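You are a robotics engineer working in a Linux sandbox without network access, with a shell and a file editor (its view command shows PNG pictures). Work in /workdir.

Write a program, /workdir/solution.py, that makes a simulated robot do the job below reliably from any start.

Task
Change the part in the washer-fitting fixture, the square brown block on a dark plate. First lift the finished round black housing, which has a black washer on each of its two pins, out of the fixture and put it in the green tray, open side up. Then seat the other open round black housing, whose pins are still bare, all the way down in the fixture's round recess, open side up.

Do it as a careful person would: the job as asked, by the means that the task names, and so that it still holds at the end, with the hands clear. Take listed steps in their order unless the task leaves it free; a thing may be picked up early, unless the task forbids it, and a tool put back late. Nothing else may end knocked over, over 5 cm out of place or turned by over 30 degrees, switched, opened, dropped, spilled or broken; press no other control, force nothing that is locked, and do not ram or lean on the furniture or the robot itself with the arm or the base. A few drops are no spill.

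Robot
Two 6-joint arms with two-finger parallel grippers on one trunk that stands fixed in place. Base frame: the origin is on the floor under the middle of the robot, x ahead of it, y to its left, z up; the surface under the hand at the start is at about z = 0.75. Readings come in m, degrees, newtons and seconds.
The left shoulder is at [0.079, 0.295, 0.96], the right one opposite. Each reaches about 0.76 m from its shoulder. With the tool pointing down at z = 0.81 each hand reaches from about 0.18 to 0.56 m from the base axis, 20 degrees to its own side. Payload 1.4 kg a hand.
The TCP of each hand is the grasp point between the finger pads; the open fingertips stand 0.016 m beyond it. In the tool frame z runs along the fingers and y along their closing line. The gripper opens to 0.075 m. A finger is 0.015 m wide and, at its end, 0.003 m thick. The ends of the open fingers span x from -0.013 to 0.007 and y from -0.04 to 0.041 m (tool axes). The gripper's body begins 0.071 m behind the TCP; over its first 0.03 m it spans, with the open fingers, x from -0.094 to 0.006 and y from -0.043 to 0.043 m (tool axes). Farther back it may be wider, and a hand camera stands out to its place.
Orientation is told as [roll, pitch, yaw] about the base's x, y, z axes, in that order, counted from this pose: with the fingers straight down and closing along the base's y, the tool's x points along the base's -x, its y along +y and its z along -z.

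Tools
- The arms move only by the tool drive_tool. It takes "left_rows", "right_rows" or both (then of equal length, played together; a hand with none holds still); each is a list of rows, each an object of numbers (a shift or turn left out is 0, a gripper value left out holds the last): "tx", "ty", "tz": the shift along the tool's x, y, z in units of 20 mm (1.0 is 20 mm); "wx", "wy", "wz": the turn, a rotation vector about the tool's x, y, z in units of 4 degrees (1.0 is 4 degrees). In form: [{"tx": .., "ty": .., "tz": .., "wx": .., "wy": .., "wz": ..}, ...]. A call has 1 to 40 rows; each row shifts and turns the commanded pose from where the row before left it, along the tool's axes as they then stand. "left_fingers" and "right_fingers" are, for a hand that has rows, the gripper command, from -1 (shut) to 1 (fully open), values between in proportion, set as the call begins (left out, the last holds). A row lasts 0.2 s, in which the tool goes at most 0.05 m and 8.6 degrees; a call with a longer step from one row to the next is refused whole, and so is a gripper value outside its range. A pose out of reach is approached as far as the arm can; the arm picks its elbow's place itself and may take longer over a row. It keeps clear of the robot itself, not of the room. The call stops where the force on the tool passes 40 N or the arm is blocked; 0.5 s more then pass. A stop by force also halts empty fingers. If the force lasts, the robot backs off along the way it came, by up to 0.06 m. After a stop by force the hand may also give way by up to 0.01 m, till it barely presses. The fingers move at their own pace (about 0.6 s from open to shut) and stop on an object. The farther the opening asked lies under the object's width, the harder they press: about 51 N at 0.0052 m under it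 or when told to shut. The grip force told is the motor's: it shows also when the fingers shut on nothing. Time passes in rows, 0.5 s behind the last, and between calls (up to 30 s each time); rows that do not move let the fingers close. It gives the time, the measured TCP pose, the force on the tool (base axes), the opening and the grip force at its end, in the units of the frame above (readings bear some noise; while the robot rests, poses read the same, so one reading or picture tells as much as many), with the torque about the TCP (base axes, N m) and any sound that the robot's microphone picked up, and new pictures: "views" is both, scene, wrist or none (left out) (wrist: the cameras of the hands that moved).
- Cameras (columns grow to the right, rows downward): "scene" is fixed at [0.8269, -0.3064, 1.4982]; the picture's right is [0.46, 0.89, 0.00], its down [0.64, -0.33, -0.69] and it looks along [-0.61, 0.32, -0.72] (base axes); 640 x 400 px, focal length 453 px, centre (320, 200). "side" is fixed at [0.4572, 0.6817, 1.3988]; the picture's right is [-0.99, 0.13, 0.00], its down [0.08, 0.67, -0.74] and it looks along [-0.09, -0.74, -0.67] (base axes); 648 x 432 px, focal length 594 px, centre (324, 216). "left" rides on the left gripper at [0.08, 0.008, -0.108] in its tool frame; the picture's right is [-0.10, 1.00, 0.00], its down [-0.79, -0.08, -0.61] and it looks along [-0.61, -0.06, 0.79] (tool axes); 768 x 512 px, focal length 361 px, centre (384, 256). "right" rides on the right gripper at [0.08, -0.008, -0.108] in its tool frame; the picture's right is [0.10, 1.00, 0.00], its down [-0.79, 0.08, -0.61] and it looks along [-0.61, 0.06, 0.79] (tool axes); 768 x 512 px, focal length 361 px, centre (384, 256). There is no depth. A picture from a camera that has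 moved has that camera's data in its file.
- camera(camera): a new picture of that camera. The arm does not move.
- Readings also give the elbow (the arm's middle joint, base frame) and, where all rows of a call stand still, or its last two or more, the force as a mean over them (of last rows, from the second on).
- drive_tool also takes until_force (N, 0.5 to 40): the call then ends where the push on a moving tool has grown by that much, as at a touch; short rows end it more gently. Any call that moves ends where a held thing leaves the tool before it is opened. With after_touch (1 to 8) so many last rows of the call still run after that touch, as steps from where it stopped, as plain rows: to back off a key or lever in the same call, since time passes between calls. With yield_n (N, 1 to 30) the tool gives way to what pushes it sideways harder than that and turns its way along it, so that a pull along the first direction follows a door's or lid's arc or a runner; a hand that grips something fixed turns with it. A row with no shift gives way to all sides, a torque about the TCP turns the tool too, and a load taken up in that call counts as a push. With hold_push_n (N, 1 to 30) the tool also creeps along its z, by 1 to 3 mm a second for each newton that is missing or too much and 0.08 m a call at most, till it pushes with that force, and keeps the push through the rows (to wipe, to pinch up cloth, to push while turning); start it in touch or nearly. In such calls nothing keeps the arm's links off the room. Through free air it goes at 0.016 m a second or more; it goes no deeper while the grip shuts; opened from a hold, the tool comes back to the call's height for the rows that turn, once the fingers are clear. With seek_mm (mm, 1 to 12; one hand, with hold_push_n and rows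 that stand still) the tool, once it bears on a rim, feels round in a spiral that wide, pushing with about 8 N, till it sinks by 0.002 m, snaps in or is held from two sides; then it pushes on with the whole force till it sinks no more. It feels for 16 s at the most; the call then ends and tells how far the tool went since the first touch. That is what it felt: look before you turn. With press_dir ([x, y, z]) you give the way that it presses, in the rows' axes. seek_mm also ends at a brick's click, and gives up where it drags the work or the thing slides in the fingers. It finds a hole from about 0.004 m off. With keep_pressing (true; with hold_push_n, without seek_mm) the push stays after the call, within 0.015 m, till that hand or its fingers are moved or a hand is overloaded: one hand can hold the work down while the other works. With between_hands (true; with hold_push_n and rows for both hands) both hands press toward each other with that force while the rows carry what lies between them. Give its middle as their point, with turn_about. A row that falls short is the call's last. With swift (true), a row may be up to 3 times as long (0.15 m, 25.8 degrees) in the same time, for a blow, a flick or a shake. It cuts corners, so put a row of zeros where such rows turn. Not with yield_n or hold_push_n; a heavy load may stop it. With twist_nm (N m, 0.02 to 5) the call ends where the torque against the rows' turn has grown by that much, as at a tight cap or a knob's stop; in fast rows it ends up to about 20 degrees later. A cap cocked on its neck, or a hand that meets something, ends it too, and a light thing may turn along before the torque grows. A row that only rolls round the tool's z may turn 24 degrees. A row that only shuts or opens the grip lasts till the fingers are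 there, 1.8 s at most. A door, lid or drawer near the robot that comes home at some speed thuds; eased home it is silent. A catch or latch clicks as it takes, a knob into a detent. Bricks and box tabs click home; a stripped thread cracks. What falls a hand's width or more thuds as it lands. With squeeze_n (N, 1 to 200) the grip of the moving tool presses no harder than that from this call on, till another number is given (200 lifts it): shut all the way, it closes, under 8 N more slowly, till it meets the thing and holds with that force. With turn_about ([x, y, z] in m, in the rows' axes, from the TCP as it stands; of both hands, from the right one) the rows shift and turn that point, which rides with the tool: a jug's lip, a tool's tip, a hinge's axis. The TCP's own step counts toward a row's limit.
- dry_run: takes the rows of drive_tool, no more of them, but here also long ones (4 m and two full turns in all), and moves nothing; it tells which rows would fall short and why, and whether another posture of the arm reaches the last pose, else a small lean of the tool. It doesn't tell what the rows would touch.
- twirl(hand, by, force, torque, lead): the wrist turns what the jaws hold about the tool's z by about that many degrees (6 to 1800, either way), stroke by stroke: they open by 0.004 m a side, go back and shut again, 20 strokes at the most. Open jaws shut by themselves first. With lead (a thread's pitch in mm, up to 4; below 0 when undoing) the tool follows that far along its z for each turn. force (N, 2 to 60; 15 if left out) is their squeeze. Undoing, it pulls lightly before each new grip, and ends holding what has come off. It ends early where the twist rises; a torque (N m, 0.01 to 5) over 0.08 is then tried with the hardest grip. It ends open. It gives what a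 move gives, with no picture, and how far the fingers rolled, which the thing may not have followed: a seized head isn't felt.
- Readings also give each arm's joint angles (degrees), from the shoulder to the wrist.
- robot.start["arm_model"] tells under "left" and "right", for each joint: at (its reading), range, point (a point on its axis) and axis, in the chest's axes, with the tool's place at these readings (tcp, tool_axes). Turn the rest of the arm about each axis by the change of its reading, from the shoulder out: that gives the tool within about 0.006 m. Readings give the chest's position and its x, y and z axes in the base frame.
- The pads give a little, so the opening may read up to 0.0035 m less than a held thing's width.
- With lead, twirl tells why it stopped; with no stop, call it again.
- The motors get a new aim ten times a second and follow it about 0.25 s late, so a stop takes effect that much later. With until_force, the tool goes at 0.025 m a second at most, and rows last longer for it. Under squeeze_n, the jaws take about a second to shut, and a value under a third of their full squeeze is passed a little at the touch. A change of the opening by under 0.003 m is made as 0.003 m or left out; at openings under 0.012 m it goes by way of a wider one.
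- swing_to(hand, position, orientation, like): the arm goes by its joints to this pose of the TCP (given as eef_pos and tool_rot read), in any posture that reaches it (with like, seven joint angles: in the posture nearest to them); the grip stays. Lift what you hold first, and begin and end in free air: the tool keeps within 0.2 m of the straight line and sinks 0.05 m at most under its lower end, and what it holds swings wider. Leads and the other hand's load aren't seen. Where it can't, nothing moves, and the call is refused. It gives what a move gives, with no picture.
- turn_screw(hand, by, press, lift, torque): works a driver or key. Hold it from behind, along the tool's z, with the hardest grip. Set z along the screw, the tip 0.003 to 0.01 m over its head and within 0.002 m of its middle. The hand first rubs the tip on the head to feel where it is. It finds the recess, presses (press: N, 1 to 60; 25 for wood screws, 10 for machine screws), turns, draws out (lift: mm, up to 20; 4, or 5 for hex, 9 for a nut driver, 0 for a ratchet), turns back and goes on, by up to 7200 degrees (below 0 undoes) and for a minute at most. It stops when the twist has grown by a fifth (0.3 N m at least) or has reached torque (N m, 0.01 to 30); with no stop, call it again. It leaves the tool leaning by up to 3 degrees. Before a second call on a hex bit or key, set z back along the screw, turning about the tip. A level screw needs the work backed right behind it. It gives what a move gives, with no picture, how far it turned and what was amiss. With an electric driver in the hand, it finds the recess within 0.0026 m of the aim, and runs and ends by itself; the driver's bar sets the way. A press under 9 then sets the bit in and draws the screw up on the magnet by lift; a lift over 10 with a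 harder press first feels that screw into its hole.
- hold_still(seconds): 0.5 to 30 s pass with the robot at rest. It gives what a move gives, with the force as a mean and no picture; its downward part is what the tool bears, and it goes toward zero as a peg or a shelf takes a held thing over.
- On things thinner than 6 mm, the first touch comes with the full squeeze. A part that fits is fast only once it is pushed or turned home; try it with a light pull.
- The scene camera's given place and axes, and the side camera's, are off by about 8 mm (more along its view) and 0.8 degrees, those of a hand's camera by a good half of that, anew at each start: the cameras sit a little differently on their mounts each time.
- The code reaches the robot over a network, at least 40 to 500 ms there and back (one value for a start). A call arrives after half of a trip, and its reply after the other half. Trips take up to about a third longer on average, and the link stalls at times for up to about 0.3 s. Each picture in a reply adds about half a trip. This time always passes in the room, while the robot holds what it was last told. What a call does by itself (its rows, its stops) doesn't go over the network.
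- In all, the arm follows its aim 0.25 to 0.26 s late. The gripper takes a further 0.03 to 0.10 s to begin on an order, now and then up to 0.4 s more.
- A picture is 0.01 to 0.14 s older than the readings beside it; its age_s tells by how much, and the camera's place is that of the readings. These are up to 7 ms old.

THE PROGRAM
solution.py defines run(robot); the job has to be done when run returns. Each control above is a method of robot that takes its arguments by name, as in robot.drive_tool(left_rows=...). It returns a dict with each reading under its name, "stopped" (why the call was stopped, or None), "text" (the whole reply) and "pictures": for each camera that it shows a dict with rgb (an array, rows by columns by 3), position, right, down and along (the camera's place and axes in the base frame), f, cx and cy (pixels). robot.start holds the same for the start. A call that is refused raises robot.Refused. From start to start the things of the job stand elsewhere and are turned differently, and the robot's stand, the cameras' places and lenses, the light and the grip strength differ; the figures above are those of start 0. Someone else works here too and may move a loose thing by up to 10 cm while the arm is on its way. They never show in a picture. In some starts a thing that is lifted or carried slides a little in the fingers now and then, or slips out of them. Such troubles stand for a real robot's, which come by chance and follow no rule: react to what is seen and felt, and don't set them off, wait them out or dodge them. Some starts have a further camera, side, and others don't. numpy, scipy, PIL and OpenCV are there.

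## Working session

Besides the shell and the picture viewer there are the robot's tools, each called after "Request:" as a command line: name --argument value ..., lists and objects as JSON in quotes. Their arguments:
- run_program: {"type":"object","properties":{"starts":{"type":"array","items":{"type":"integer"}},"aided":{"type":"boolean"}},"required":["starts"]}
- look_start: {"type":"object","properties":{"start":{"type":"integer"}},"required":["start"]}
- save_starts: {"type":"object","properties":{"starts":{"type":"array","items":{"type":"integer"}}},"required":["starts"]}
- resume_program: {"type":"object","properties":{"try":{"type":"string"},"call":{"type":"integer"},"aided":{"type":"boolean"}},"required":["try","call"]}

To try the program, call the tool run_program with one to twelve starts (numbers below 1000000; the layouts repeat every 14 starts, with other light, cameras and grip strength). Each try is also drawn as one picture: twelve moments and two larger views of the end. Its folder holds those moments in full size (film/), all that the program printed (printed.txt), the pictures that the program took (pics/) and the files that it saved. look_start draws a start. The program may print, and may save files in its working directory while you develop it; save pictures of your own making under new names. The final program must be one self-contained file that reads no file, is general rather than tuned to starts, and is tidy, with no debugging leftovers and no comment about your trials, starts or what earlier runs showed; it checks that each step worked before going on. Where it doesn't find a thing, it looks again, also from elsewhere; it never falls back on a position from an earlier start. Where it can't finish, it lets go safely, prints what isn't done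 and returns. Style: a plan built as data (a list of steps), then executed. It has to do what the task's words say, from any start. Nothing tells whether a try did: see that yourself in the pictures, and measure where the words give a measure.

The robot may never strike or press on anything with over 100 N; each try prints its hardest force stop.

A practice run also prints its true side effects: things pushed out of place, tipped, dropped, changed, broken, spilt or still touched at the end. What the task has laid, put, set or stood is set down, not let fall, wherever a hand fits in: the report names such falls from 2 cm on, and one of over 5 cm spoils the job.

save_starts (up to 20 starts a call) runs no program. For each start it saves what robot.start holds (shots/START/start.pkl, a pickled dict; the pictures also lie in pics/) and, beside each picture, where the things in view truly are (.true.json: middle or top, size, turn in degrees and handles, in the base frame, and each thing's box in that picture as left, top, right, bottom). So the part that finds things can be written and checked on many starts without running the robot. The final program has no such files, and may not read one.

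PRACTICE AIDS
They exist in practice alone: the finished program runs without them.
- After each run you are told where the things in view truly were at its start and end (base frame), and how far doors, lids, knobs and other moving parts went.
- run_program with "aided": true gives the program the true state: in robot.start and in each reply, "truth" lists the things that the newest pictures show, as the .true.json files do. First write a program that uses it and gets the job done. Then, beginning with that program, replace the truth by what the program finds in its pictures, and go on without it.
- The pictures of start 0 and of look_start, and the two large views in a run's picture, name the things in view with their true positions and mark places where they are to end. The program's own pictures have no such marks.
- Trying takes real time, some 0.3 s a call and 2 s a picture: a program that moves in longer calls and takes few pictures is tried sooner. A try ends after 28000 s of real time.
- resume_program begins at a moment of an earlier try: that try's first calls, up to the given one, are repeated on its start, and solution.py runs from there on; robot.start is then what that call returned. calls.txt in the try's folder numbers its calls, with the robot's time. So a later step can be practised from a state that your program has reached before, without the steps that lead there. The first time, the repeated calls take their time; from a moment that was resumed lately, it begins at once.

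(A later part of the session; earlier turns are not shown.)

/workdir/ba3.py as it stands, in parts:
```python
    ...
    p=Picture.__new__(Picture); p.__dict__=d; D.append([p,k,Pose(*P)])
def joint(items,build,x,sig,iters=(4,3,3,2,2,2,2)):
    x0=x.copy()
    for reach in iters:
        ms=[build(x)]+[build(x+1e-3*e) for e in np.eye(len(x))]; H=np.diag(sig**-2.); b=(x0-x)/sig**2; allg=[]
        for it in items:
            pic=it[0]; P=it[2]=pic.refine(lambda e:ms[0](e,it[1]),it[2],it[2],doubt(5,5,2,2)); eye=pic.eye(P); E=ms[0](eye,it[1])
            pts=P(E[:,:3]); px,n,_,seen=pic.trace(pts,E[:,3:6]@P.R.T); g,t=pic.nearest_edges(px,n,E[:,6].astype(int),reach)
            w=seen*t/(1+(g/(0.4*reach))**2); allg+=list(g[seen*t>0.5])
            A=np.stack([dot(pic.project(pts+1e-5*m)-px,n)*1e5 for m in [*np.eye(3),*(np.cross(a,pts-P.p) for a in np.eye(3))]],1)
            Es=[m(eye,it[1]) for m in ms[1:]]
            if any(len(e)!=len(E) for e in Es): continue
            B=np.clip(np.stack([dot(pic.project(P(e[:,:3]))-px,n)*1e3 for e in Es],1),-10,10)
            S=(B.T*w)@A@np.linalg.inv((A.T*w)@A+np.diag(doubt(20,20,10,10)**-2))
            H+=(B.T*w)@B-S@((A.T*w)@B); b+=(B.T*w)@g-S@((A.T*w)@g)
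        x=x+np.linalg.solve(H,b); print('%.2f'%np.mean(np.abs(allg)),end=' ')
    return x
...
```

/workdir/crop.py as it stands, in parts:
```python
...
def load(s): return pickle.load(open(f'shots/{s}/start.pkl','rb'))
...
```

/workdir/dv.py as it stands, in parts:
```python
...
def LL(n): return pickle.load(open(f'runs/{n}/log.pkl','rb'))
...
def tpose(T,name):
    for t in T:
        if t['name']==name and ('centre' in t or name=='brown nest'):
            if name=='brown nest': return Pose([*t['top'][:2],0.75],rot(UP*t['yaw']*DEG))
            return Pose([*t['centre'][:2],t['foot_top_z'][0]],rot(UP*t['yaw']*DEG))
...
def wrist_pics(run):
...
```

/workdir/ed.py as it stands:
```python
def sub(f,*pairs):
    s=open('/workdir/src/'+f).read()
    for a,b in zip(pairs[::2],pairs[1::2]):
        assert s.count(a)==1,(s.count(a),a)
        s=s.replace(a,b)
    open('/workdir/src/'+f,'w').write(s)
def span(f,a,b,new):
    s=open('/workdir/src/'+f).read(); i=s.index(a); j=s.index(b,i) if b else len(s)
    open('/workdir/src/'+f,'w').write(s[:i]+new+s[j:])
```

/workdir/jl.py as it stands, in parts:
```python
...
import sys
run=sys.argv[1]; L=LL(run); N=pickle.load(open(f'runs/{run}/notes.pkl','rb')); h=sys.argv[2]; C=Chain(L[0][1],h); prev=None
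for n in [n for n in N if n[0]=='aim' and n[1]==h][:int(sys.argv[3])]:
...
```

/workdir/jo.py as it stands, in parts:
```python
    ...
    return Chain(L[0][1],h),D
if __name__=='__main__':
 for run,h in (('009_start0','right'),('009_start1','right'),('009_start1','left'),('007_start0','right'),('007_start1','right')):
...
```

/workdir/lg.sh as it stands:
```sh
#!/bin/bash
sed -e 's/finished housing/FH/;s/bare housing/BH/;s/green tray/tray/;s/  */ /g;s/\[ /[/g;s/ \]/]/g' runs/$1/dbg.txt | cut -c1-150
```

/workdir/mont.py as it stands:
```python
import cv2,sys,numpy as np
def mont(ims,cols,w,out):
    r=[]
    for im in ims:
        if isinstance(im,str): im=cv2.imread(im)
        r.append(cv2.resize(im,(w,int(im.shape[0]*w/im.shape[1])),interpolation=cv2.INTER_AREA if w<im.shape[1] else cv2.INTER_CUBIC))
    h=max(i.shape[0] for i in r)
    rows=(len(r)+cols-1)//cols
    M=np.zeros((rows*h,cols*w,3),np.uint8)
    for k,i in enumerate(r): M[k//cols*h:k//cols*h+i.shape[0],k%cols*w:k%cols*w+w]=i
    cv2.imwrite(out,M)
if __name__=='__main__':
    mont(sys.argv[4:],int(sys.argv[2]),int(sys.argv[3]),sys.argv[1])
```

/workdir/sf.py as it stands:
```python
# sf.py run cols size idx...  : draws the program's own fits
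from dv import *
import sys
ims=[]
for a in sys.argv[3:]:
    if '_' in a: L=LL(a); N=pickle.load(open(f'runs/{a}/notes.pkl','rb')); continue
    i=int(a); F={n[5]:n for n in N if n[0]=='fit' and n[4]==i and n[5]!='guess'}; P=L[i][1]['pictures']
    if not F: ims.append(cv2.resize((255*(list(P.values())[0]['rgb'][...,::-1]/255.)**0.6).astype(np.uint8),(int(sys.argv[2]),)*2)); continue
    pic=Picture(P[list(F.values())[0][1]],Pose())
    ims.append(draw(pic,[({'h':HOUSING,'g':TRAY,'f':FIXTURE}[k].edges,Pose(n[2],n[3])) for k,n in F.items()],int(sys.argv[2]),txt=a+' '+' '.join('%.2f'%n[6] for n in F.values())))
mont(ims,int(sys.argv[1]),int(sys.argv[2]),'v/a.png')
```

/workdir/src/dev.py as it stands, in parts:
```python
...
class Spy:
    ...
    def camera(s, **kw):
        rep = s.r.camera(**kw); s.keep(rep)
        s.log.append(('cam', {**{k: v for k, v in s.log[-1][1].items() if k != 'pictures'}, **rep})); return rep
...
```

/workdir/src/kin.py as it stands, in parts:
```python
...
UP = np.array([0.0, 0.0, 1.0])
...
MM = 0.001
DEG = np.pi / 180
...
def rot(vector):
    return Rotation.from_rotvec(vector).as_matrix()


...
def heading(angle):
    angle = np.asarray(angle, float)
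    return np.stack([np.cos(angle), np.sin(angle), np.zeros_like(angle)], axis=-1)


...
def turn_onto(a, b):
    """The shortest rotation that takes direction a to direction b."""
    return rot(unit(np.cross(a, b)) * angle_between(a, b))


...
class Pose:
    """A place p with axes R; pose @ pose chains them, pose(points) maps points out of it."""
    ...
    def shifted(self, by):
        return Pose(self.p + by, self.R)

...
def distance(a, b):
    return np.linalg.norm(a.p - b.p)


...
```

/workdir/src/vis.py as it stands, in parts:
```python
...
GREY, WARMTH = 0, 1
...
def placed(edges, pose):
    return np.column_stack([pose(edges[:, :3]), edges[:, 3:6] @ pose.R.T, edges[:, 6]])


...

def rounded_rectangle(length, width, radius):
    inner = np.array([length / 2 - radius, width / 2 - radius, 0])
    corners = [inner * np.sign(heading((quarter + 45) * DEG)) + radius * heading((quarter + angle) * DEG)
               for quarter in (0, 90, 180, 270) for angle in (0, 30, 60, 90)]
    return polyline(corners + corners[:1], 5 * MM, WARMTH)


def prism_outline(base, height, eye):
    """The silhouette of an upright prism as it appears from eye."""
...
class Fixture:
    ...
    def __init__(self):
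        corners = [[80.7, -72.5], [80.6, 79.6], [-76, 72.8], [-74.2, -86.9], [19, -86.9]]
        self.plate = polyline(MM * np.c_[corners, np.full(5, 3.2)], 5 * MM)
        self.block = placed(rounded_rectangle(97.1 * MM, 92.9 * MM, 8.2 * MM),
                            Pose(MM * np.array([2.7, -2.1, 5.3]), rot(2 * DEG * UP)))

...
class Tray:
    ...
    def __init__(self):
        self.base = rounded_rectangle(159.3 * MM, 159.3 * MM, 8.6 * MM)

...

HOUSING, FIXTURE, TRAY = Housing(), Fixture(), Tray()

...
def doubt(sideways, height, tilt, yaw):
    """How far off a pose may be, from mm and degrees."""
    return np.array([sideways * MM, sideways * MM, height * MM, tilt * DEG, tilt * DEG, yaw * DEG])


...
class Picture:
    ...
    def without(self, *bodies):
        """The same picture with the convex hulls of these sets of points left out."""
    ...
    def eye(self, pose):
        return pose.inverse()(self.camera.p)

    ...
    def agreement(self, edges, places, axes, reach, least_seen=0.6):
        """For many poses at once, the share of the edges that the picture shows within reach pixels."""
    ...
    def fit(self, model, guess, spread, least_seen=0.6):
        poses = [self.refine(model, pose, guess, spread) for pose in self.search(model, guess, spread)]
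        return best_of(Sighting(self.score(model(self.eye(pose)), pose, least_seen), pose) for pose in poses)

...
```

Request:
run_program --starts '[0,1,2,3,4,5]' --aided true

```text
start 0: the program ran to its end; ended at 196 s after 116 calls; force stops 0; side effects: pass tray was pushed out of place; picture: runs/010_start0/film.png
truly, at the start (base frame, m): fully fitted round housing middle [0.52, 0.069, 0.8], turned -90.0 degrees; pass tray top [0.347, -0.189, 0.754], turned 40.0 degrees; empty round housing middle [0.33, 0.255, 0.775], turned 21.0 degrees; brown nest top [0.52, 0.07, 0.775], turned -90.0 degrees; rubber washer middle [0.541, 0.099, 0.81], turned -90.0 degrees; pass tray middle [0.347, -0.189, 0.77], turned 40.0 degrees; rubber washer middle [0.541, 0.049, 0.81], turned -90.0 degrees; brown nest fixture middle [0.523, 0.066, 0.769], turned -90.0 degrees; tablet button middle [0.63, 0.342, 0.761], slid to -0.0 (shut 0.0, open 0.001); tablet middle [0.596, 0.446, 0.799], turned -9.0 degrees; housing cover middle [0.595, -0.14, 0.765], turned -90.0 degrees
truly, at the end (base frame, m): fully fitted round housing middle [0.387, -0.131, 0.779], turned -38.0 degrees; pass tray top [0.376, -0.139, 0.754], turned 37.0 degrees; empty round housing middle [0.52, 0.069, 0.8], turned 42.0 degrees; brown nest top [0.52, 0.07, 0.775], turned -90.0 degrees; pass tray middle [0.376, -0.139, 0.77], turned 37.0 degrees; rubber washer middle [0.416, -0.127, 0.789], turned -38.0 degrees; rubber washer middle [0.376, -0.097, 0.789], turned -38.0 degrees; tablet middle [0.596, 0.446, 0.799], turned -9.0 degrees; housing cover middle [0.595, -0.14, 0.765], turned -90.0 degrees; tablet button middle [0.63, 0.342, 0.761], slid to -0.0 (shut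 0.0, open 0.001); brown nest fixture middle [0.522, 0.066, 0.769], turned -90.0 degrees
truly, parts that move: tablet button slides from 0 (shut) to 1 (open) mm: -0 at the start, -0 to -0 on the way, -0 at the end; console power switch turns from 0 (shut) to 50 (open) degrees: 50 at the start, 50 to 50 on the way, 50 at the end; inspect button slides from 0 (shut) to 3 (open) mm: -0 at the start, -0 to -0 on the way, -0 at the end
Trying to seat the bare housing in the fixture: the fingers missed the wall of the bare housing.
The part is changed.

start 1: the program ran to its end; ended at 137 s after 81 calls; force stops 0; side effects: none; picture: runs/010_start1/film.png
truly, at the start (base frame, m): fully fitted round housing middle [0.57, 0.069, 0.8], turned -90.0 degrees; pass tray top [0.462, -0.191, 0.754], turned -25.0 degrees; empty round housing middle [0.426, 0.338, 0.775], turned -73.0 degrees; brown nest top [0.57, 0.07, 0.775], turned -90.0 degrees; pass tray middle [0.462, -0.191, 0.77], turned -25.0 degrees; rubber washer middle [0.591, 0.099, 0.81], turned -90.0 degrees; rubber washer middle [0.591, 0.049, 0.81], turned -90.0 degrees; brown nest fixture middle [0.573, 0.066, 0.769], turned -90.0 degrees; housing cover middle [0.645, -0.14, 0.765], turned -90.0 degrees; tablet middle [0.646, 0.446, 0.799], turned -9.0 degrees; tablet button middle [0.68, 0.342, 0.761], slid to -0.0 (shut 0.0, open 0.001)
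truly, at the end (base frame, m): fully fitted round housing middle [0.465, -0.178, 0.779], turned -32.0 degrees; pass tray top [0.462, -0.191, 0.754], turned -25.0 degrees; empty round housing middle [0.572, 0.071, 0.8], turned -104.0 degrees; brown nest top [0.57, 0.07, 0.775], turned -90.0 degrees; pass tray middle [0.462, -0.191, 0.77], turned -25.0 degrees; rubber washer middle [0.451, -0.145, 0.789], turned -32.0 degrees; rubber washer middle [0.494, -0.171, 0.789], turned -32.0 degrees; tablet middle [0.646, 0.446, 0.799], turned -9.0 degrees
truly, parts that move: tablet button slides from 0 (shut) to 1 (open) mm: -0 at the start, -0 to -0 on the way, -0 at the end; console power switch turns from 0 (shut) to 50 (open) degrees: 50 at the start, 50 to 50 on the way, 50 at the end; green button slides from 0 (shut) to 3 (open) mm: -0 at the start, -0 to -0 on the way, -0 at the end; black box lid turns from 0 (shut) to 170 (open) degrees: -0 at the start, -0 to -0 on the way, -0 at the end
The part is changed.

start 2: the program ran to its end; ended at 100 s after 61 calls; force stops 0; side effects: none; picture: runs/010_start2/film.png
truly, at the start (base frame, m): fully fitted round housing middle [0.52, -0.031, 0.8], turned -90.0 degrees; pass tray top [0.395, -0.389, 0.754], turned 96.0 degrees; empty round housing middle [0.317, 0.182, 0.775], turned -90.0 degrees; brown nest top [0.52, -0.03, 0.775], turned -90.0 degrees; pass tray middle [0.395, -0.389, 0.77], turned 96.0 degrees; rubber washer middle [0.541, -0.051, 0.81], turned -90.0 degrees; housing cover middle [0.595, -0.24, 0.765], turned -90.0 degrees; brown nest fixture middle [0.523, -0.034, 0.769], turned -90.0 degrees; rubber washer middle [0.541, -0.001, 0.81], turned -90.0 degrees
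truly, at the end (base frame, m): fully fitted round housing middle [0.395, -0.391, 0.779], turned -75.0 degrees; pass tray top [0.395, -0.389, 0.754], turned 96.0 degrees; empty round housing middle [0.521, -0.031, 0.8], turned -30.0 degrees; brown nest top [0.52, -0.03, 0.775], turned -90.0 degrees; rubber washer middle [0.407, -0.357, 0.789], turned -75.0 degrees; rubber washer middle [0.42, -0.406, 0.789], turned -75.0 degrees; pass tray middle [0.395, -0.389, 0.77], turned 96.0 degrees; tablet middle [0.596, 0.346, 0.799], turned -9.0 degrees; housing cover middle [0.595, -0.24, 0.765], turned -90.0 degrees; tablet button middle [0.63, 0.242, 0.761], slid to -0.0 (shut 0.0, open 0.001); black box lid middle [0.66, 0.434, 0.806], turned to -0.0 degrees (shut 0.0, open 170.0); brown nest fixture middle [0.523, -0.033, 0.769], turned -90.0 degrees; black accessory box middle [0.66, 0.433, 0.777], turned -99.0 degrees
truly, parts that move: tablet button slides from 0 (shut) to 1 (open) mm: -0 at the start, -0 to -0 on the way, -0 at the end; black box lid turns from 0 (shut) to 170 (open) degrees: -0 at the start, -0 to -0 on the way, -0 at the end; console power switch turns from 0 (shut) to 50 (open) degrees: 50 at the start, 50 to 50 on the way, 50 at the end; green button slides from 0 (shut) to 3 (open) mm: -0 at the start, -0 to -0 on the way, -0 at the end
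The part is changed.

start 3: the program ran to its end; ended at 129 s after 85 calls; force stops 0; side effects: none; picture: runs/010_start3/film.png
truly, at the start (base frame, m): fully fitted round housing middle [0.52, -0.031, 0.8], turned -90.0 degrees; pass tray top [0.356, -0.247, 0.754], turned 75.0 degrees; empty round housing middle [0.354, 0.228, 0.775], turned 88.0 degrees; brown nest top [0.52, -0.03, 0.775], turned -90.0 degrees; pass tray middle [0.356, -0.247, 0.77], turned 75.0 degrees; rubber washer middle [0.541, -0.051, 0.81], turned -90.0 degrees; rubber washer middle [0.541, -0.001, 0.81], turned -90.0 degrees; brown nest fixture middle [0.523, -0.034, 0.769], turned -90.0 degrees; housing cover middle [0.595, -0.24, 0.765], turned -90.0 degrees
truly, at the end (base frame, m): fully fitted round housing middle [0.362, -0.219, 0.779], turned -20.0 degrees; pass tray top [0.356, -0.234, 0.754], turned 75.0 degrees; empty round housing middle [0.52, -0.029, 0.8], turned 178.0 degrees; brown nest top [0.52, -0.03, 0.775], turned -90.0 degrees; rubber washer middle [0.341, -0.189, 0.789], turned -20.0 degrees; pass tray middle [0.356, -0.234, 0.77], turned 75.0 degrees; rubber washer middle [0.389, -0.207, 0.789], turned -20.0 degrees; tablet middle [0.596, 0.346, 0.799], turned -9.0 degrees; housing cover middle [0.595, -0.24, 0.765], turned -90.0 degrees; tablet button middle [0.63, 0.242, 0.761], slid to -0.0 (shut 0.0, open 0.001); black box lid middle [0.66, 0.434, 0.806], turned to -0.0 degrees (shut 0.0, open 170.0); black accessory box middle [0.66, 0.433, 0.777], turned -99.0 degrees
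truly, parts that move: tablet button slides from 0 (shut) to 1 (open) mm: -0 at the start, -0 to -0 on the way, -0 at the end; black box lid turns from 0 (shut) to 170 (open) degrees: -0 at the start, -0 to -0 on the way, -0 at the end; console power switch turns from 0 (shut) to 50 (open) degrees: 50 at the start, 50 to 50 on the way, 50 at the end
Trying to seat the bare housing in the fixture: the bare housing is no longer where it was.
The part is changed.

start 4: the program ran to its end; ended at 117 s after 80 calls; force stops 0; side effects: none; picture: runs/010_start4/film.png
truly, at the start (base frame, m): fully fitted round housing middle [0.52, 0.019, 0.8], turned -90.0 degrees; pass tray top [0.325, -0.268, 0.754], turned 36.0 degrees; empty round housing middle [0.348, 0.244, 0.775], turned 122.0 degrees; brown nest top [0.52, 0.02, 0.775], turned -90.0 degrees; rubber washer middle [0.541, 0.049, 0.81], turned -90.0 degrees; rubber washer middle [0.541, -0.001, 0.81], turned -90.0 degrees; brown nest fixture middle [0.523, 0.016, 0.769], turned -90.0 degrees; pass tray middle [0.325, -0.268, 0.77], turned 36.0 degrees; housing cover middle [0.595, -0.19, 0.765], turned -90.0 degrees; tablet middle [0.596, 0.396, 0.799], turned -9.0 degrees
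truly, at the end (base frame, m): fully fitted round housing middle [0.33, -0.262, 0.779], turned -39.0 degrees; pass tray top [0.328, -0.262, 0.754], turned 35.0 degrees; empty round housing middle [0.519, 0.02, 0.8], turned 112.0 degrees; brown nest top [0.52, 0.02, 0.775], turned -90.0 degrees; rubber washer middle [0.319, -0.227, 0.789], turned -39.0 degrees; rubber washer middle [0.359, -0.258, 0.789], turned -39.0 degrees; pass tray middle [0.328, -0.262, 0.77], turned 35.0 degrees; tablet middle [0.596, 0.396, 0.799], turned -9.0 degrees; housing cover middle [0.595, -0.19, 0.765], turned -90.0 degrees; black box lid middle [0.66, 0.484, 0.806], turned to -0.0 degrees (shut 0.0, open 170.0)
truly, parts that move: black box lid turns from 0 (shut) to 170 (open) degrees: -0 at the start, -0 to -0 on the way, -0 at the end; tablet button slides from 0 (shut) to 1 (open) mm: -0 at the start, -0 to -0 on the way, -0 at the end; console power switch turns from 0 (shut) to 50 (open) degrees: 50 at the start, 50 to 50 on the way, 50 at the end; inspect button slides from 0 (shut) to 3 (open) mm: -0 at the start, -0 to -0 on the way, -0 at the end; green button slides from 0 (shut) to 3 (open) mm: -0 at the start, -0 to -0 on the way, -0 at the end
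The part is changed.

start 5: the program ran to its end; ended at 120 s after 77 calls; force stops 0; side effects: none; picture: runs/010_start5/film.png
truly, at the start (base frame, m): fully fitted round housing middle [0.52, -0.031, 0.8], turned -90.0 degrees; pass tray top [0.332, -0.168, 0.754], turned 10.0 degrees; empty round housing middle [0.341, 0.212, 0.775], turned 52.0 degrees; brown nest top [0.52, -0.03, 0.775], turned -90.0 degrees; pass tray middle [0.332, -0.168, 0.77], turned 10.0 degrees; rubber washer middle [0.541, -0.051, 0.81], turned -90.0 degrees; rubber washer middle [0.541, -0.001, 0.81], turned -90.0 degrees; brown nest fixture middle [0.523, -0.034, 0.769], turned -90.0 degrees; housing cover middle [0.595, -0.24, 0.765], turned -90.0 degrees; tablet middle [0.596, 0.346, 0.799], turned -9.0 degrees; tablet button middle [0.63, 0.242, 0.761], slid to -0.0 (shut 0.0, open 0.001)
truly, at the end (base frame, m): fully fitted round housing middle [0.333, -0.166, 0.779], turned 4.0 degrees; pass tray top [0.332, -0.168, 0.754], turned 10.0 degrees; empty round housing middle [0.52, -0.029, 0.8], turned -11.0 degrees; brown nest top [0.52, -0.03, 0.775], turned -90.0 degrees; rubber washer middle [0.302, -0.148, 0.789], turned 4.0 degrees; rubber washer middle [0.353, -0.143, 0.789], turned 4.0 degrees; pass tray middle [0.332, -0.168, 0.77], turned 10.0 degrees; tablet middle [0.596, 0.346, 0.799], turned -9.0 degrees; housing cover middle [0.595, -0.24, 0.765], turned -90.0 degrees; tablet button middle [0.63, 0.242, 0.761], slid to -0.0 (shut 0.0, open 0.001); black box lid middle [0.66, 0.434, 0.806], turned to -0.0 degrees (shut 0.0, open 170.0); brown nest fixture middle [0.522, -0.034, 0.769], turned -90.0 degrees
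truly, parts that move: tablet button slides from 0 (shut) to 1 (open) mm: -0 at the start, -0 to -0 on the way, -0 at the end; black box lid turns from 0 (shut) to 170 (open) degrees: -0 at the start, -0 to -0 on the way, -0 at the end; console power switch turns from 0 (shut) to 50 (open) degrees: 50 at the start, 50 to 50 on the way, 50 at the end; green button slides from 0 (shut) to 3 (open) mm: -0 at the start, -0 to -0 on the way, -0 at the end
Trying to seat the bare housing in the fixture: the bare housing is no longer where it was.
The part is changed.
```

```bash
cd /workdir && for s in 0 1 3 4; do echo == $s; ./lg.sh 010_start$s | sed '/see fixture/,$d' | grep -E "see tray|learn|GRIP|let_go|find tray" | cut -c1-125; done;  ./lg.sh 010_start0 | grep -B8 -A1 "missed the wall"
```

```text
== 0
find tray 0.92 [332.3 -182.3 750.] tilt 1.2
see tray 0.84 [13.7 -1.8 2.4] tilt 1.2 REL [165.2 260.6 21.1] 0.7 TRUE 173 258 low 25 tilt 0
 learn [1.2 2.1 -2.2] chi 0.3 [-0. 0.2 0.4 -1.1 1.1 -0.] [0.1 0.1 -0.]
 learn [0.7 -2.6 -1.6] chi 3.5 [-0. 0.2 0.5 -0.4 1.1 0.1] [-0. -1. -0.6]
GRIP r 58.0 z 34.0 phi -50 lean 24.0 pitch -4.0 room 18 twist 70
 learn [0.7 -0.4 -1.8] chi 1.6 [-0. 0.2 0.6 -0.1 1.2 -0.2] [0.1 -0.1 -0.8]
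see tray 0.86 [2.3 5.7 -0.3] tilt 0.2 REL [-1.4 -7.5 58.1] 1.0 TRUE 11 3 low 60 tilt 1
see tray 0.84 [-0.4 1.7 -0.4] tilt 0.1 REL [-0. -2.5 43.9] 0.1 TRUE 13 8 low 47 tilt 0
see tray 0.68 [0.6 2.4 -1.6] tilt 0.2 REL [-0.8 -0.3 17.1] 0.3 TRUE 13 13 low 20 tilt 0
see tray 0.70 [4.1 4. -1.1] tilt 0.3 REL [0.2 3.4 13.3] 4.1 TRUE 15 15 low 11 tilt 4
see tray 0.69 [4.4 5.1 -2.2] tilt 0.2 REL [1.1 3.5 13.8] 3.8 TRUE 15 15 low 11 tilt 4
see tray 0.68 [2.8 7. -2.5] tilt 0.2 REL [1.2 3.7 13.7] 4.3 TRUE 16 14 low 10 tilt 5
see tray 0.83 [-2.2 -1.4 -0.4] tilt 0.1 REL [3. 0.5 49.7] 0.3 TRUE 15 10 low 53 tilt 0
see tray 0.83 [0.4 0.5 -0.8] tilt 0.1 REL [1.7 -0.8 43.7] 0.5 TRUE 14 9 low 47 tilt 0
see tray 0.64 [1.4 2. -0.7] tilt 0.2 REL [-1.3 -2.2 16.3] 0.8 TRUE 13 10 low 19 tilt 0
see tray 0.65 [4.3 4.5 -1.4] tilt 0.2 REL [1.5 3. 13.8] 3.9 TRUE 16 14 low 12 tilt 4
see tray 0.69 [2.5 3.9 -2.3] tilt 0.2 REL [2. 2.9 13.3] 4.2 TRUE 17 14 low 11 tilt 5
see tray 0.66 [2.6 8. -2.3] tilt 0.2 REL [2.7 3.5 14.] 3.9 TRUE 17 13 low 11 tilt 4
see tray 0.82 [-1.5 -1.4 -0.4] tilt 0.0 REL [2.2 2.1 49.4] 0.1 TRUE 14 11 low 53 tilt 0
see tray 0.83 [1.4 1.2 -0.4] tilt 0.1 REL [-3.7 -1.8 41.6] 0.4 TRUE 9 8 low 45 tilt 0
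see tray 0.81 [-1.8 -0.9 -0.6] tilt 0.2 REL [3.8 0.2 44.] 0.3 TRUE 16 9 low 47 tilt 0
see tray 0.65 [2.5 1.8 -0.5] tilt 0.1 REL [-1.9 -1.7 16.3] 0.5 TRUE 12 10 low 20 tilt 0
see tray 0.68 [2.8 2.8 -1.1] tilt 0.2 REL [1.2 4.7 14.1] 3.8 TRUE 15 15 low 13 tilt 4
see tray 0.71 [1.2 2.8 -1.9] tilt 0.1 REL [1.7 4.6 13.5] 4.0 TRUE 16 15 low 11 tilt 4
see tray 0.67 [0.7 4.9 -2.6] tilt 0.2 REL [3.9 5.4 14.5] 3.7 TRUE 16 14 low 12 tilt 4
see tray 0.82 [-0.1 -0.1 -0.2] tilt 0.1 REL [5.8 1.6 47.7] 1.3 TRUE 16 10 low 50 tilt 1
see tray 0.86 [0.4 -1.1 -0.1] tilt 0.2 REL [-1.1 -0.2 42.9] 0.3 TRUE 11 9 low 46 tilt 0
see tray 0.68 [2. 1.7 -0.] tilt 0.0 REL [-2.6 -2.9 13.4] 0.2 TRUE 11 8 low 16 tilt 0
see tray 0.61 [-7.9 -2.9 -1.] tilt 0.6 REL [5.6 2.7 1.2] 0.1 TRUE 11 8 low 3 tilt 1
-- let_go
see tray 0.98 [-9.5 -7.3 1.7] tilt 0.7 REL [9.4 7.3 2.4] 0.3 TRUE 11 8 low 4 tilt 0
== 1
find tray 0.99 [469.7 -185.7 750.] tilt 0.3
see tray 0.98 [3.5 1.4 6.5] tilt 3.5 REL [110.2 254.4 9.7] 3.1 TRUE 108 260 low 25 tilt 0
 learn [3.2 -8.5 -1.3] chi 0.9 [0. 0.2 0.7 2.5 -0.4 0.] [0.3 -0.1 -0.]
 learn [2.7 -2.8 -2.2] chi 5.3 [0. 0.5 0.6 3.2 -0.4 -0.1] [0.4 -1. -0.7]
GRIP r 58.0 z 34.0 phi -50 lean 24.0 pitch -12.0 room 31 twist 80
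 learn [0.9 -0.4 -0.4] chi 0.4 [0. 0.6 0.6 3.3 -0.4 -0.2] [0.3 -0.1 -0.1]
see tray 0.75 [-3.3 8.4 -0.7] tilt 0.4 REL [-1.3 -12.3 55.5] 0.9 TRUE 4 -1 low 57 tilt 1
see tray 0.77 [-0.7 2.7 -1.6] tilt 0.1 REL [-0.2 -2.3 41.6] 0.5 TRUE 5 8 low 44 tilt 0
see tray 0.74 [-0.7 2.6 -3.3] tilt 1.6 REL [-2.5 -1.8 10.5] 1.5 TRUE 3 11 low 11 tilt 0
see tray 0.77 [-0.3 1.9 -5.8] tilt 1.0 REL [-2. -2.5 5.6] 0.6 TRUE 4 13 low 3 tilt 1
-- let_go
see tray 0.96 [0.5 -12.7 0.] tilt 0.9 REL [-0.5 12.7 4.] 0.4 TRUE 3 13 low 4 tilt 0
== 3
find tray 0.97 [351.3 -257.3 750.] tilt 2.0
see tray 0.84 [-7.3 4.2 -5.] tilt 5.4 REL [173.9 212.6 50.7] 5.1 TRUE 164 216 low 25 tilt 0
 learn [-2.5 13.1 3.1] chi 2.6 [-0. -0.2 -0.4 -4.6 -0.5 0.] [1. 0.2 0.1]
 learn [2.7 -1.6 -1.3] chi 2.3 [-0. 0.5 -0.9 -4.4 -0.4 -0.] [0.4 -0.5 -0.4]
GRIP r 58.0 z 34.0 phi -50 lean 24.0 pitch -12.0 room 28 twist 90
 learn [0.3 -0.5 -0.4] chi 0.2 [-0. 0.5 -0.9 -4.3 -0.4 -0.1] [0. -0.2 -0.2]
see tray 0.84 [-0.3 14. -2.] tilt 0.1 REL [-0.8 -15.6 55.] 0.6 TRUE 5 2 low 56 tilt 2
see tray 0.83 [0.4 -0.9 -1.7] tilt 0.1 REL [-0.2 0.1 42.3] 0.2 TRUE 6 15 low 44 tilt 1
see tray 0.61 [0.3 2.2 -2.1] tilt 0.4 REL [-0.7 -2.2 12.5] 0.2 TRUE 5 16 low 14 tilt 1
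see tray 0.70 [-2.8 6. -7.3] tilt 1.9 REL [2.8 -8. 6.5] 1.3 TRUE 6 15 low 3 tilt 1
see tray 0.74 [-0.9 -9.6 -1.6] tilt 0.7 REL [3.6 13.5 0.7] 0.8 TRUE 6 15 low 3 tilt 1
-- let_go
see tray 0.81 [-2.4 -14.8 1.4] tilt 1.0 REL [2.4 14.8 2.7] 0.5 TRUE 6 15 low 4 tilt 0
== 4
find tray 0.94 [326.7 -274.1 750.] tilt 2.1
see tray 0.98 [-8.9 3. 1.4] tilt 3.4 REL [207.6 282.8 38.4] 3.0 TRUE 195 287 low 25 tilt 0
 learn [0.7 8.3 1.4] chi 1.0 [-0. -0.1 -0.3 -2.9 -0.2 0.] [0.4 0.1 0.]
 learn [2.5 -1.8 -1.7] chi 2.8 [-0. 0.5 -0.6 -2.5 -0.2 -0.1] [0.3 -0.6 -0.6]
GRIP r 58.0 z 34.0 phi -50 lean 24.0 pitch -4.0 room 20 twist 80
 learn [1.5 -0.9 -2.5] chi 3.6 [-0. 0.4 -0.4 -2.2 0.1 -0.5] [0.3 -0.3 -1.1]
see tray 0.86 [2.2 5.2 -1.2] tilt 0.1 REL [-1.2 -7.2 58.1] 0.8 TRUE 10 1 low 60 tilt 1
see tray 0.85 [0.9 2.8 -1.7] tilt 0.1 REL [-2. -4.7 40.5] 0.3 TRUE 11 5 low 43 tilt 0
see tray 0.82 [-0.6 -0.5 -1.8] tilt 0.3 REL [-0.5 -0.4 42.7] 0.2 TRUE 12 8 low 46 tilt 0
see tray 0.66 [2.2 1.9 -2.3] tilt 0.4 REL [-1.8 0.4 15.7] 0.5 TRUE 13 11 low 18 tilt 1
see tray 0.70 [-0. -1.1 -3.3] tilt 0.3 REL [1. 7.9 13.9] 4.1 TRUE 15 17 low 11 tilt 5
see tray 0.75 [0.6 0.2 -3.5] tilt 0.3 REL [1.5 8.1 13.2] 4.7 TRUE 15 17 low 9 tilt 5
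see tray 0.74 [1.5 4.9 -3.6] tilt 0.2 REL [1.9 8.5 13.] 4.6 TRUE 15 17 low 9 tilt 5
see tray 0.83 [-11.4 -7.6 -1.3] tilt 0.3 REL [15.2 12.3 49.8] 0.7 TRUE 17 13 low 53 tilt 0
see tray 0.66 [-1.1 -1.2 -1.4] tilt 0.2 REL [-0.2 0. 44.6] 0.0 TRUE 0 1 low 48 tilt 0
see tray 0.71 [-0.5 0. -2.] tilt 0.8 REL [0.8 -1.7 14.8] 1.1 TRUE 1 0 low 17 tilt 1
see tray 0.83 [-0.4 1.7 -1.9] tilt 0.8 REL [0.4 -1.8 0.5] 0.1 TRUE 2 -1 low 4 tilt 0
-- let_go
see tray 0.90 [0.7 0.4 1.] tilt 1.4 REL [-0.7 -0.4 3.] 0.1 TRUE 2 0 low 4 tilt 0
see BH 0.87 [0.1 -2.9 -0.5] z -0.4 tilt 0.1 r 68.3 z 95.7 phi -138 lean 24.3 pitch -3.3 TRUE -190 185 low 0 tilt 0
 learn [-0.2 0. 0.3] chi 0.1 [0. 0.2 -0.6 -4.2 0.5 -0.4] [-0.1 0. 0.1]
 #80 l t 135.2 [297.4 204.3 813.1] [24.4, 1.1, -25.5] F [0.5, 1.7, 2.4] w 0.0215 0.0 
see BH 0.87 [-0.3 -1. -1.1] z -1.3 tilt 0.2 r 69.2 z 61.6 phi -138 lean 24.1 pitch -3.6 TRUE -190 185 low 0 tilt 0
 #82 l t 137.9 [303.7 213.4 784.7] [24.1, 0.8, -25.6] F [-0.2, -0.7, 2.8] w 0.0215 0.1 
see BH 0.85 [0.3 1.6 -0.5] z -1.8 tilt 0.2 r 59.1 z 34.0 phi -136 lean 23.9 pitch -3.9 TRUE -190 185 low 0 tilt 0
-- take
 #84 l t 140.5 [303.3 213.6 783.9] [24.1, 0.7, -25.6] F [-0.3, -0.8, 1.3] w 0.01 50.6 
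TROUBLE the fingers missed the wall of the BH
 #85 l t 141.7 [303.1 213.3 783.7] [24.0, 0.7, -25.6] F [-0.7, -0.2, 0.2] w 0.01 51.1 
```

```bash
cd /workdir && python3 - <<'E'
import pickle
for s in (0,1,3,4): print(s,[n[4] for n in pickle.load(open(f'runs/010_start{s}/notes.pkl','rb')) if n[0]=='fit' and n[5]=='g'][:6])
E
python3 sf.py 3 620 010_start0 21 010_start1 22 010_start3 22
```

```text
0 [6, 20, 22, 24, 26, 28]
1 [6, 32, 34, 36, 38, 44]
3 [6, 22, 24, 26, 28, 30]
4 [6, 20, 22, 24, 26, 28]Traceback (most recent call last):
  File "/workdir/sf.py", line 8, in <module>
    if not F: ims.append(cv2.resize((255*(list(P.values())[0]['rgb'][...,::-1]/255.)**0.6).astype(np.uint8),(int(sys.argv[2]),)*2)); continue
                                          ~~~~~~~~~~~~~~~~^^^
IndexError: list index out of range
```

```bash
cd /workdir && python3 sf.py 3 620 010_start0 22 24 010_start1 34
```

```text
(no output)
```

View /workdir/v/a.png

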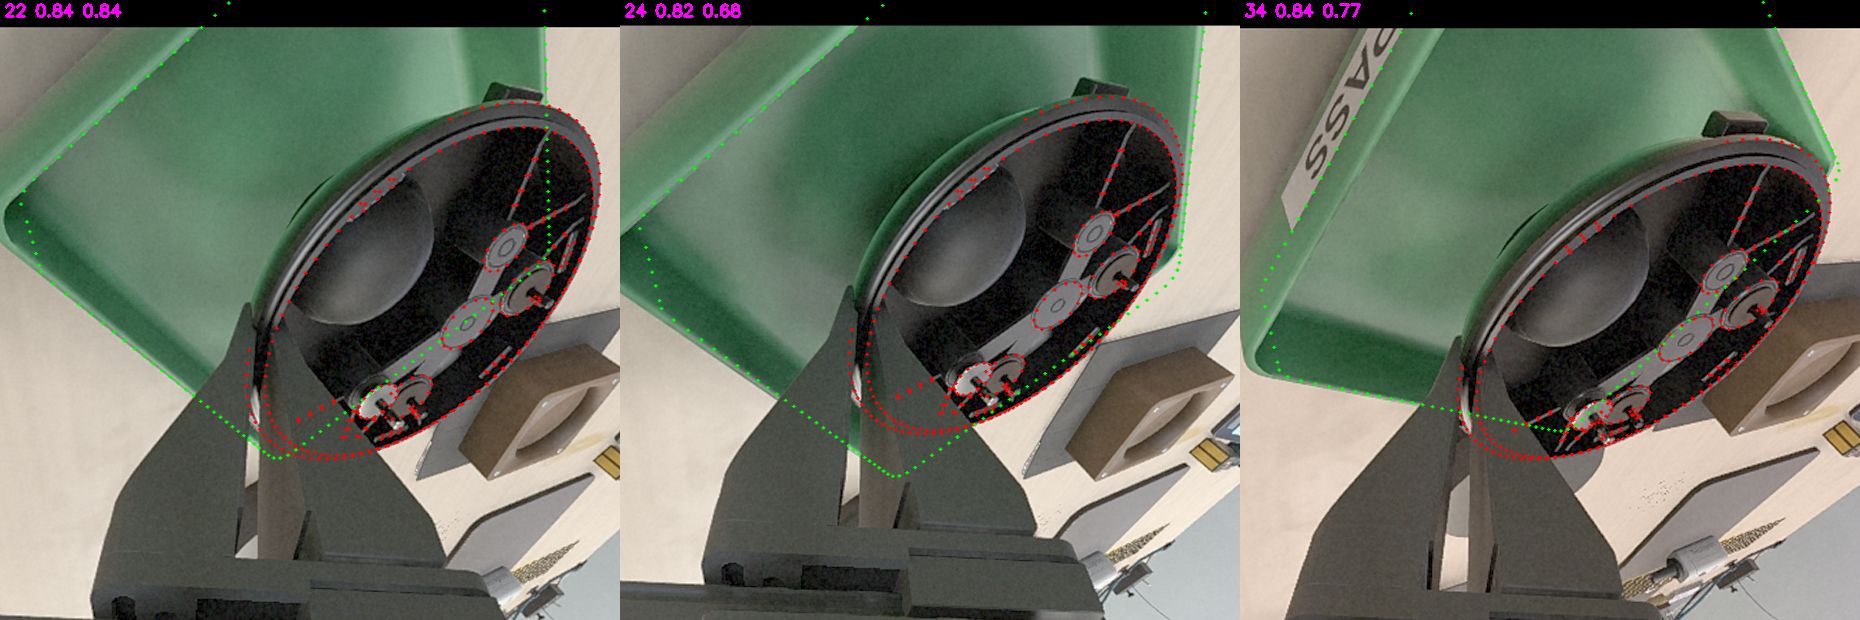

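```bash
cd /workdir && cat > t11.py <<'E'
from dv import *
import glob,sys
def cases(runs,kind='g',most=5):
  for run in runs:
    L=LL(run); N=[n for n in pickle.load(open(f'runs/{run}/notes.pkl','rb')) if n[0]=='fit']; g=wrist_pics(run); ids=[n[4] for n in N if n[5]==kind]
    for i in sorted(set(ids[:most]+ids[-1:])):
        F={n[5]:n for n in N if n[4]==i}
        if 'h' not in F: continue
        pic,r,T=g(i); P=pic.camera@Pose(*F['h'][2:4]); G=tpose(r['truth'],'pass tray'); t=[t for t in r['truth'] if t['name']=='fully fitted round housing'][0]
        guess=pic.camera@Pose(*F['guess'][2:4]); true=Pose(P([0,0,0.025])-guess.R@G.R.T@(np.array(t['centre'])-G.p) if 0 else P([0,0,0.025])-turn_onto(UP,guess.R[:,2])@(np.array(t['centre'])-G.p),guess.R)
        yield run,i,pic.without(P(HOUSING.hull)),true,P
def bt(x,dup=False):
    y=x*MM; b=rounded_rectangle(0.1593,0.1593,y[0]); r=placed(rounded_rectangle(0.153,0.153,y[3]),Pose(y[4]*UP)); r[:,:2]*=y[2]/0.153; r[:,6]=GREY
    def m(e,k=0):
        E=prism_outline(b,y[1],e); f=E[:,2]==0; B=E[f].copy(); B[:,6]=GREY; E[f,2]=y[5]
        return np.vstack([E,r]+[B]*dup)
    return m
if __name__=='__main__':
    t=open('ba3.py').read(); exec(t[t.index('def joint'):t.index('def bh')])
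    D=[]
    for run,i,pic,true,P in cases(['010_start%d'%s for s in range(6)],most=4):
        sc,Q=pic.fit(bt(np.array([8.6,34.6,153,6,35,1.])),true,doubt(2,2,.7,2),0.2); pic.distances=None; D.append([pic,'t',Q,true])
    x=joint(D,bt,np.array([8.6,34.6,153,6,35,1.]),np.full(6,3.),(6,5,4,3,3,3,2,2)); print(x)
    print(np.array([(d[2].p-d[3].p)*1000 for d in D]).T)
E
python3 t11.py
```

```text
1.01 0.53 0.48 0.43 0.43 0.43 0.39 0.39 [  9.4  33.7 154.2   8.1  35.7   1.2]
[[ 2.2  2.2  3.1  2.   0.7  0.4  0.9  2.1  2.7  2.6  1.5  2.5  2.8  3.1  3.   2.8  1.8  2.4  2.8  2.4 -0.5 -0.2  0.1  1.8]
 [ 1.2  1.   2.3  0.5  1.2  0.8  0.3  0.9 -1.6 -1.5 -0.6 -0.8  1.  -0.2  0.5  0.4  0.5  1.3  1.   0.2  2.1  1.7  1.2  1. ]
 [ 3.2  3.6  4.3  2.4  3.4  3.3  4.2  1.9  3.4  3.8  4.1  1.4  3.7  2.6  3.3  2.7  2.2  2.7  2.8  2.2  3.1  3.1  3.6  2.7]]
```

```bash
cd /workdir && cat > t12.py <<'E'
from t11 import *
dup=int(sys.argv[1]); rng=np.random.default_rng(0); last=None
for run,i,pic,true,P in cases(['010_start%d'%s for s in range(6)]):
    R=[]
    for k in range(4):
        G=Pose(true.p+rng.normal(size=3)*[9,9,2]*MM,rot(rng.normal(size=3)*[.5,.5,2]*DEG)@true.R)
        sc,Q=pic.fit(bt(np.array([9.4,36.5,154.2,8.1,38.5,3.5]),dup),G,doubt(12,2.5,.7,3.6),0.2); R.append((sc,distance(Q,true)*1000))
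    w=max(pic.fit(bt(np.array([9.4,36.5,154.2,8.1,38.5,3.5]),dup),true.shifted(0.08*heading(a)),doubt(12,2.5,.7,3.6),0.2)[0] for a in (0,1.5,3,4.5))
    R=np.array(R); print('\n'+run if run!=last else '',' %2d/%4.1f w%2d'%(100*R[:,0].min(),R[:,1].max(),100*w),end=''); last=run
E
export OMP_NUM_THREADS=1 OPENBLAS_NUM_THREADS=1; (python3 t12.py 0 > /tmp/a0 & python3 t12.py 1 > /tmp/a1; wait); cat /tmp/a0 /tmp/a1
```

```text
010_start0  78/ 2.6 w64  76/ 2.8 w60  73/ 3.1 w63  72/ 2.6 w66  95/ 2.0 w84
010_start1  72/ 1.8 w32  72/ 1.4 w30  66/ 2.0 w32  63/ 2.9 w42  85/ 2.7 w46
010_start2  80/ 3.5 w55  91/ 3.6 w54  72/ 2.3 w48  74/ 2.4 w66  85/ 3.1 w66
010_start3  73/ 2.9 w28  68/ 3.2 w27  63/ 3.1 w27  68/ 3.7 w40  86/ 2.9 w53
010_start4  80/ 2.5 w72  76/ 1.9 w72  79/ 2.1 w71  73/ 2.7 w66  87/ 2.7 w62
010_start5  66/ 2.8 w23  69/ 2.1 w30  57/ 2.2 w30  61/ 2.0 w49  93/ 2.1 w63
010_start0  68/ 2.4 w64  68/ 2.5 w60  62/ 3.0 w63  64/ 2.5 w66  95/ 2.0 w84
010_start1  62/ 1.8 w30  61/ 1.3 w30  56/ 2.0 w31  47/18.4 w38  84/ 6.0 w49
010_start2  70/ 3.5 w55  78/ 3.5 w54  62/ 5.2 w49  66/ 8.2 w57  84/ 3.5 w66
010_start3  63/ 2.8 w27  58/ 3.2 w27  54/ 3.1 w27  60/ 3.7 w46  80/ 2.9 w53
010_start4  73/ 2.4 w72  70/ 1.9 w72  70/ 2.0 w71  66/ 2.8 w66  83/ 2.9 w46
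010_start5  55/ 3.2 w22  62/ 2.0 w27  51/ 6.8 w42  59/ 7.3 w50  86/ 2.1 w63
```

```bash
cd /workdir && python3 - <<'E'
from ed import *
span('vis.py','''        self.base = rounded_rectangle(159.3''','HOUSING, FIXTURE, TRAY','''        self.base = placed(rounded_rectangle(159.3 * MM, 159.3 * MM, 9.4 * MM, WARMTH), Pose(3.5 * MM * UP))
        self.rim = placed(rounded_rectangle(154.2 * MM, 154.2 * MM, 8.1 * MM, GREY), Pose(38.5 * MM * UP))

    def edges(self, eye):
        return np.vstack([prism_outline(self.base, 33 * MM, eye), self.rim])


''')
sub('vis.py','def rounded_rectangle(length, width, radius):','def rounded_rectangle(length, width, radius, tone):','5 * MM, WARMTH)\n\n\ndef prism','5 * MM, tone)\n\n\ndef prism','8.2 * MM),','8.2 * MM, WARMTH),')
E
cat > t12.py <<'E'
from t11 import *
rng=np.random.default_rng(0); last=None
def sc2(pic,Q):
    E=TRAY.edges(pic.eye(Q)); g=np.abs(E[:,3])>np.abs(E[:,4]); reach=max(2.5,2*MM*pic.focal/distance(pic.camera,Q))
    return min(pic.agreement(e,Q.p[None],Q.R[None],reach,0.15)[0] for e in (E[g],E[~g]))
for run,i,pic,true,P in cases(['010_start%d'%s for s in range(int(sys.argv[1]),6,2)]):
    R=[]
    for k in range(2):
        G=Pose(true.p+rng.normal(size=3)*[9,9,2]*MM,rot(rng.normal(size=3)*[.5,.5,2]*DEG)@true.R)
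        sc,Q=pic.fit(TRAY.edges,G,doubt(12,2.5,.7,3.6),0.2); R.append((sc2(pic,Q),distance(Q,true)*1000))
    W=[pic.fit(TRAY.edges,true.shifted(0.06*heading(a)),doubt(12,2.5,.7,3.6),0.2)[1] for a in range(6)]
    w=max([sc2(pic,Q) for Q in W if distance(Q,true)>0.008]+[0])
    R=np.array(R); print('\n'+run if run!=last else '',' %2d/%4.1f w%2d'%(100*R[:,0].min(),R[:,1].max(),100*w),end=''); last=run
E
export OMP_NUM_THREADS=1 OPENBLAS_NUM_THREADS=1; (python3 t12.py 0 > /tmp/a0 & python3 t12.py 1 > /tmp/a1; wait); cat /tmp/a0 /tmp/a1
```

```text
010_start0  59/ 2.1 w 2  59/ 2.6 w 2  51/ 2.8 w 2  50/ 2.9 w 0  95/ 2.1 w 3
010_start2  63/ 3.4 w 1  93/ 3.5 w24  62/ 2.2 w40  76/ 1.8 w58  75/ 3.0 w 1
010_start4  55/ 1.1 w 1  53/ 2.1 w 0  54/ 1.9 w 0  47/ 2.7 w 4  77/ 2.7 w 0
010_start1  45/ 1.8 w 0  52/ 1.5 w 0  60/ 2.0 w51  68/ 3.0 w55  77/ 2.6 w 7
010_start3  54/ 2.8 w 0  52/ 3.1 w 0  61/ 3.1 w 7  72/ 3.7 w37  76/ 2.7 w 0
010_start5  54/ 2.0 w 2  53/ 2.1 w33  58/ 2.1 w40  61/ 1.9 w38  88/ 2.2 w 8
```

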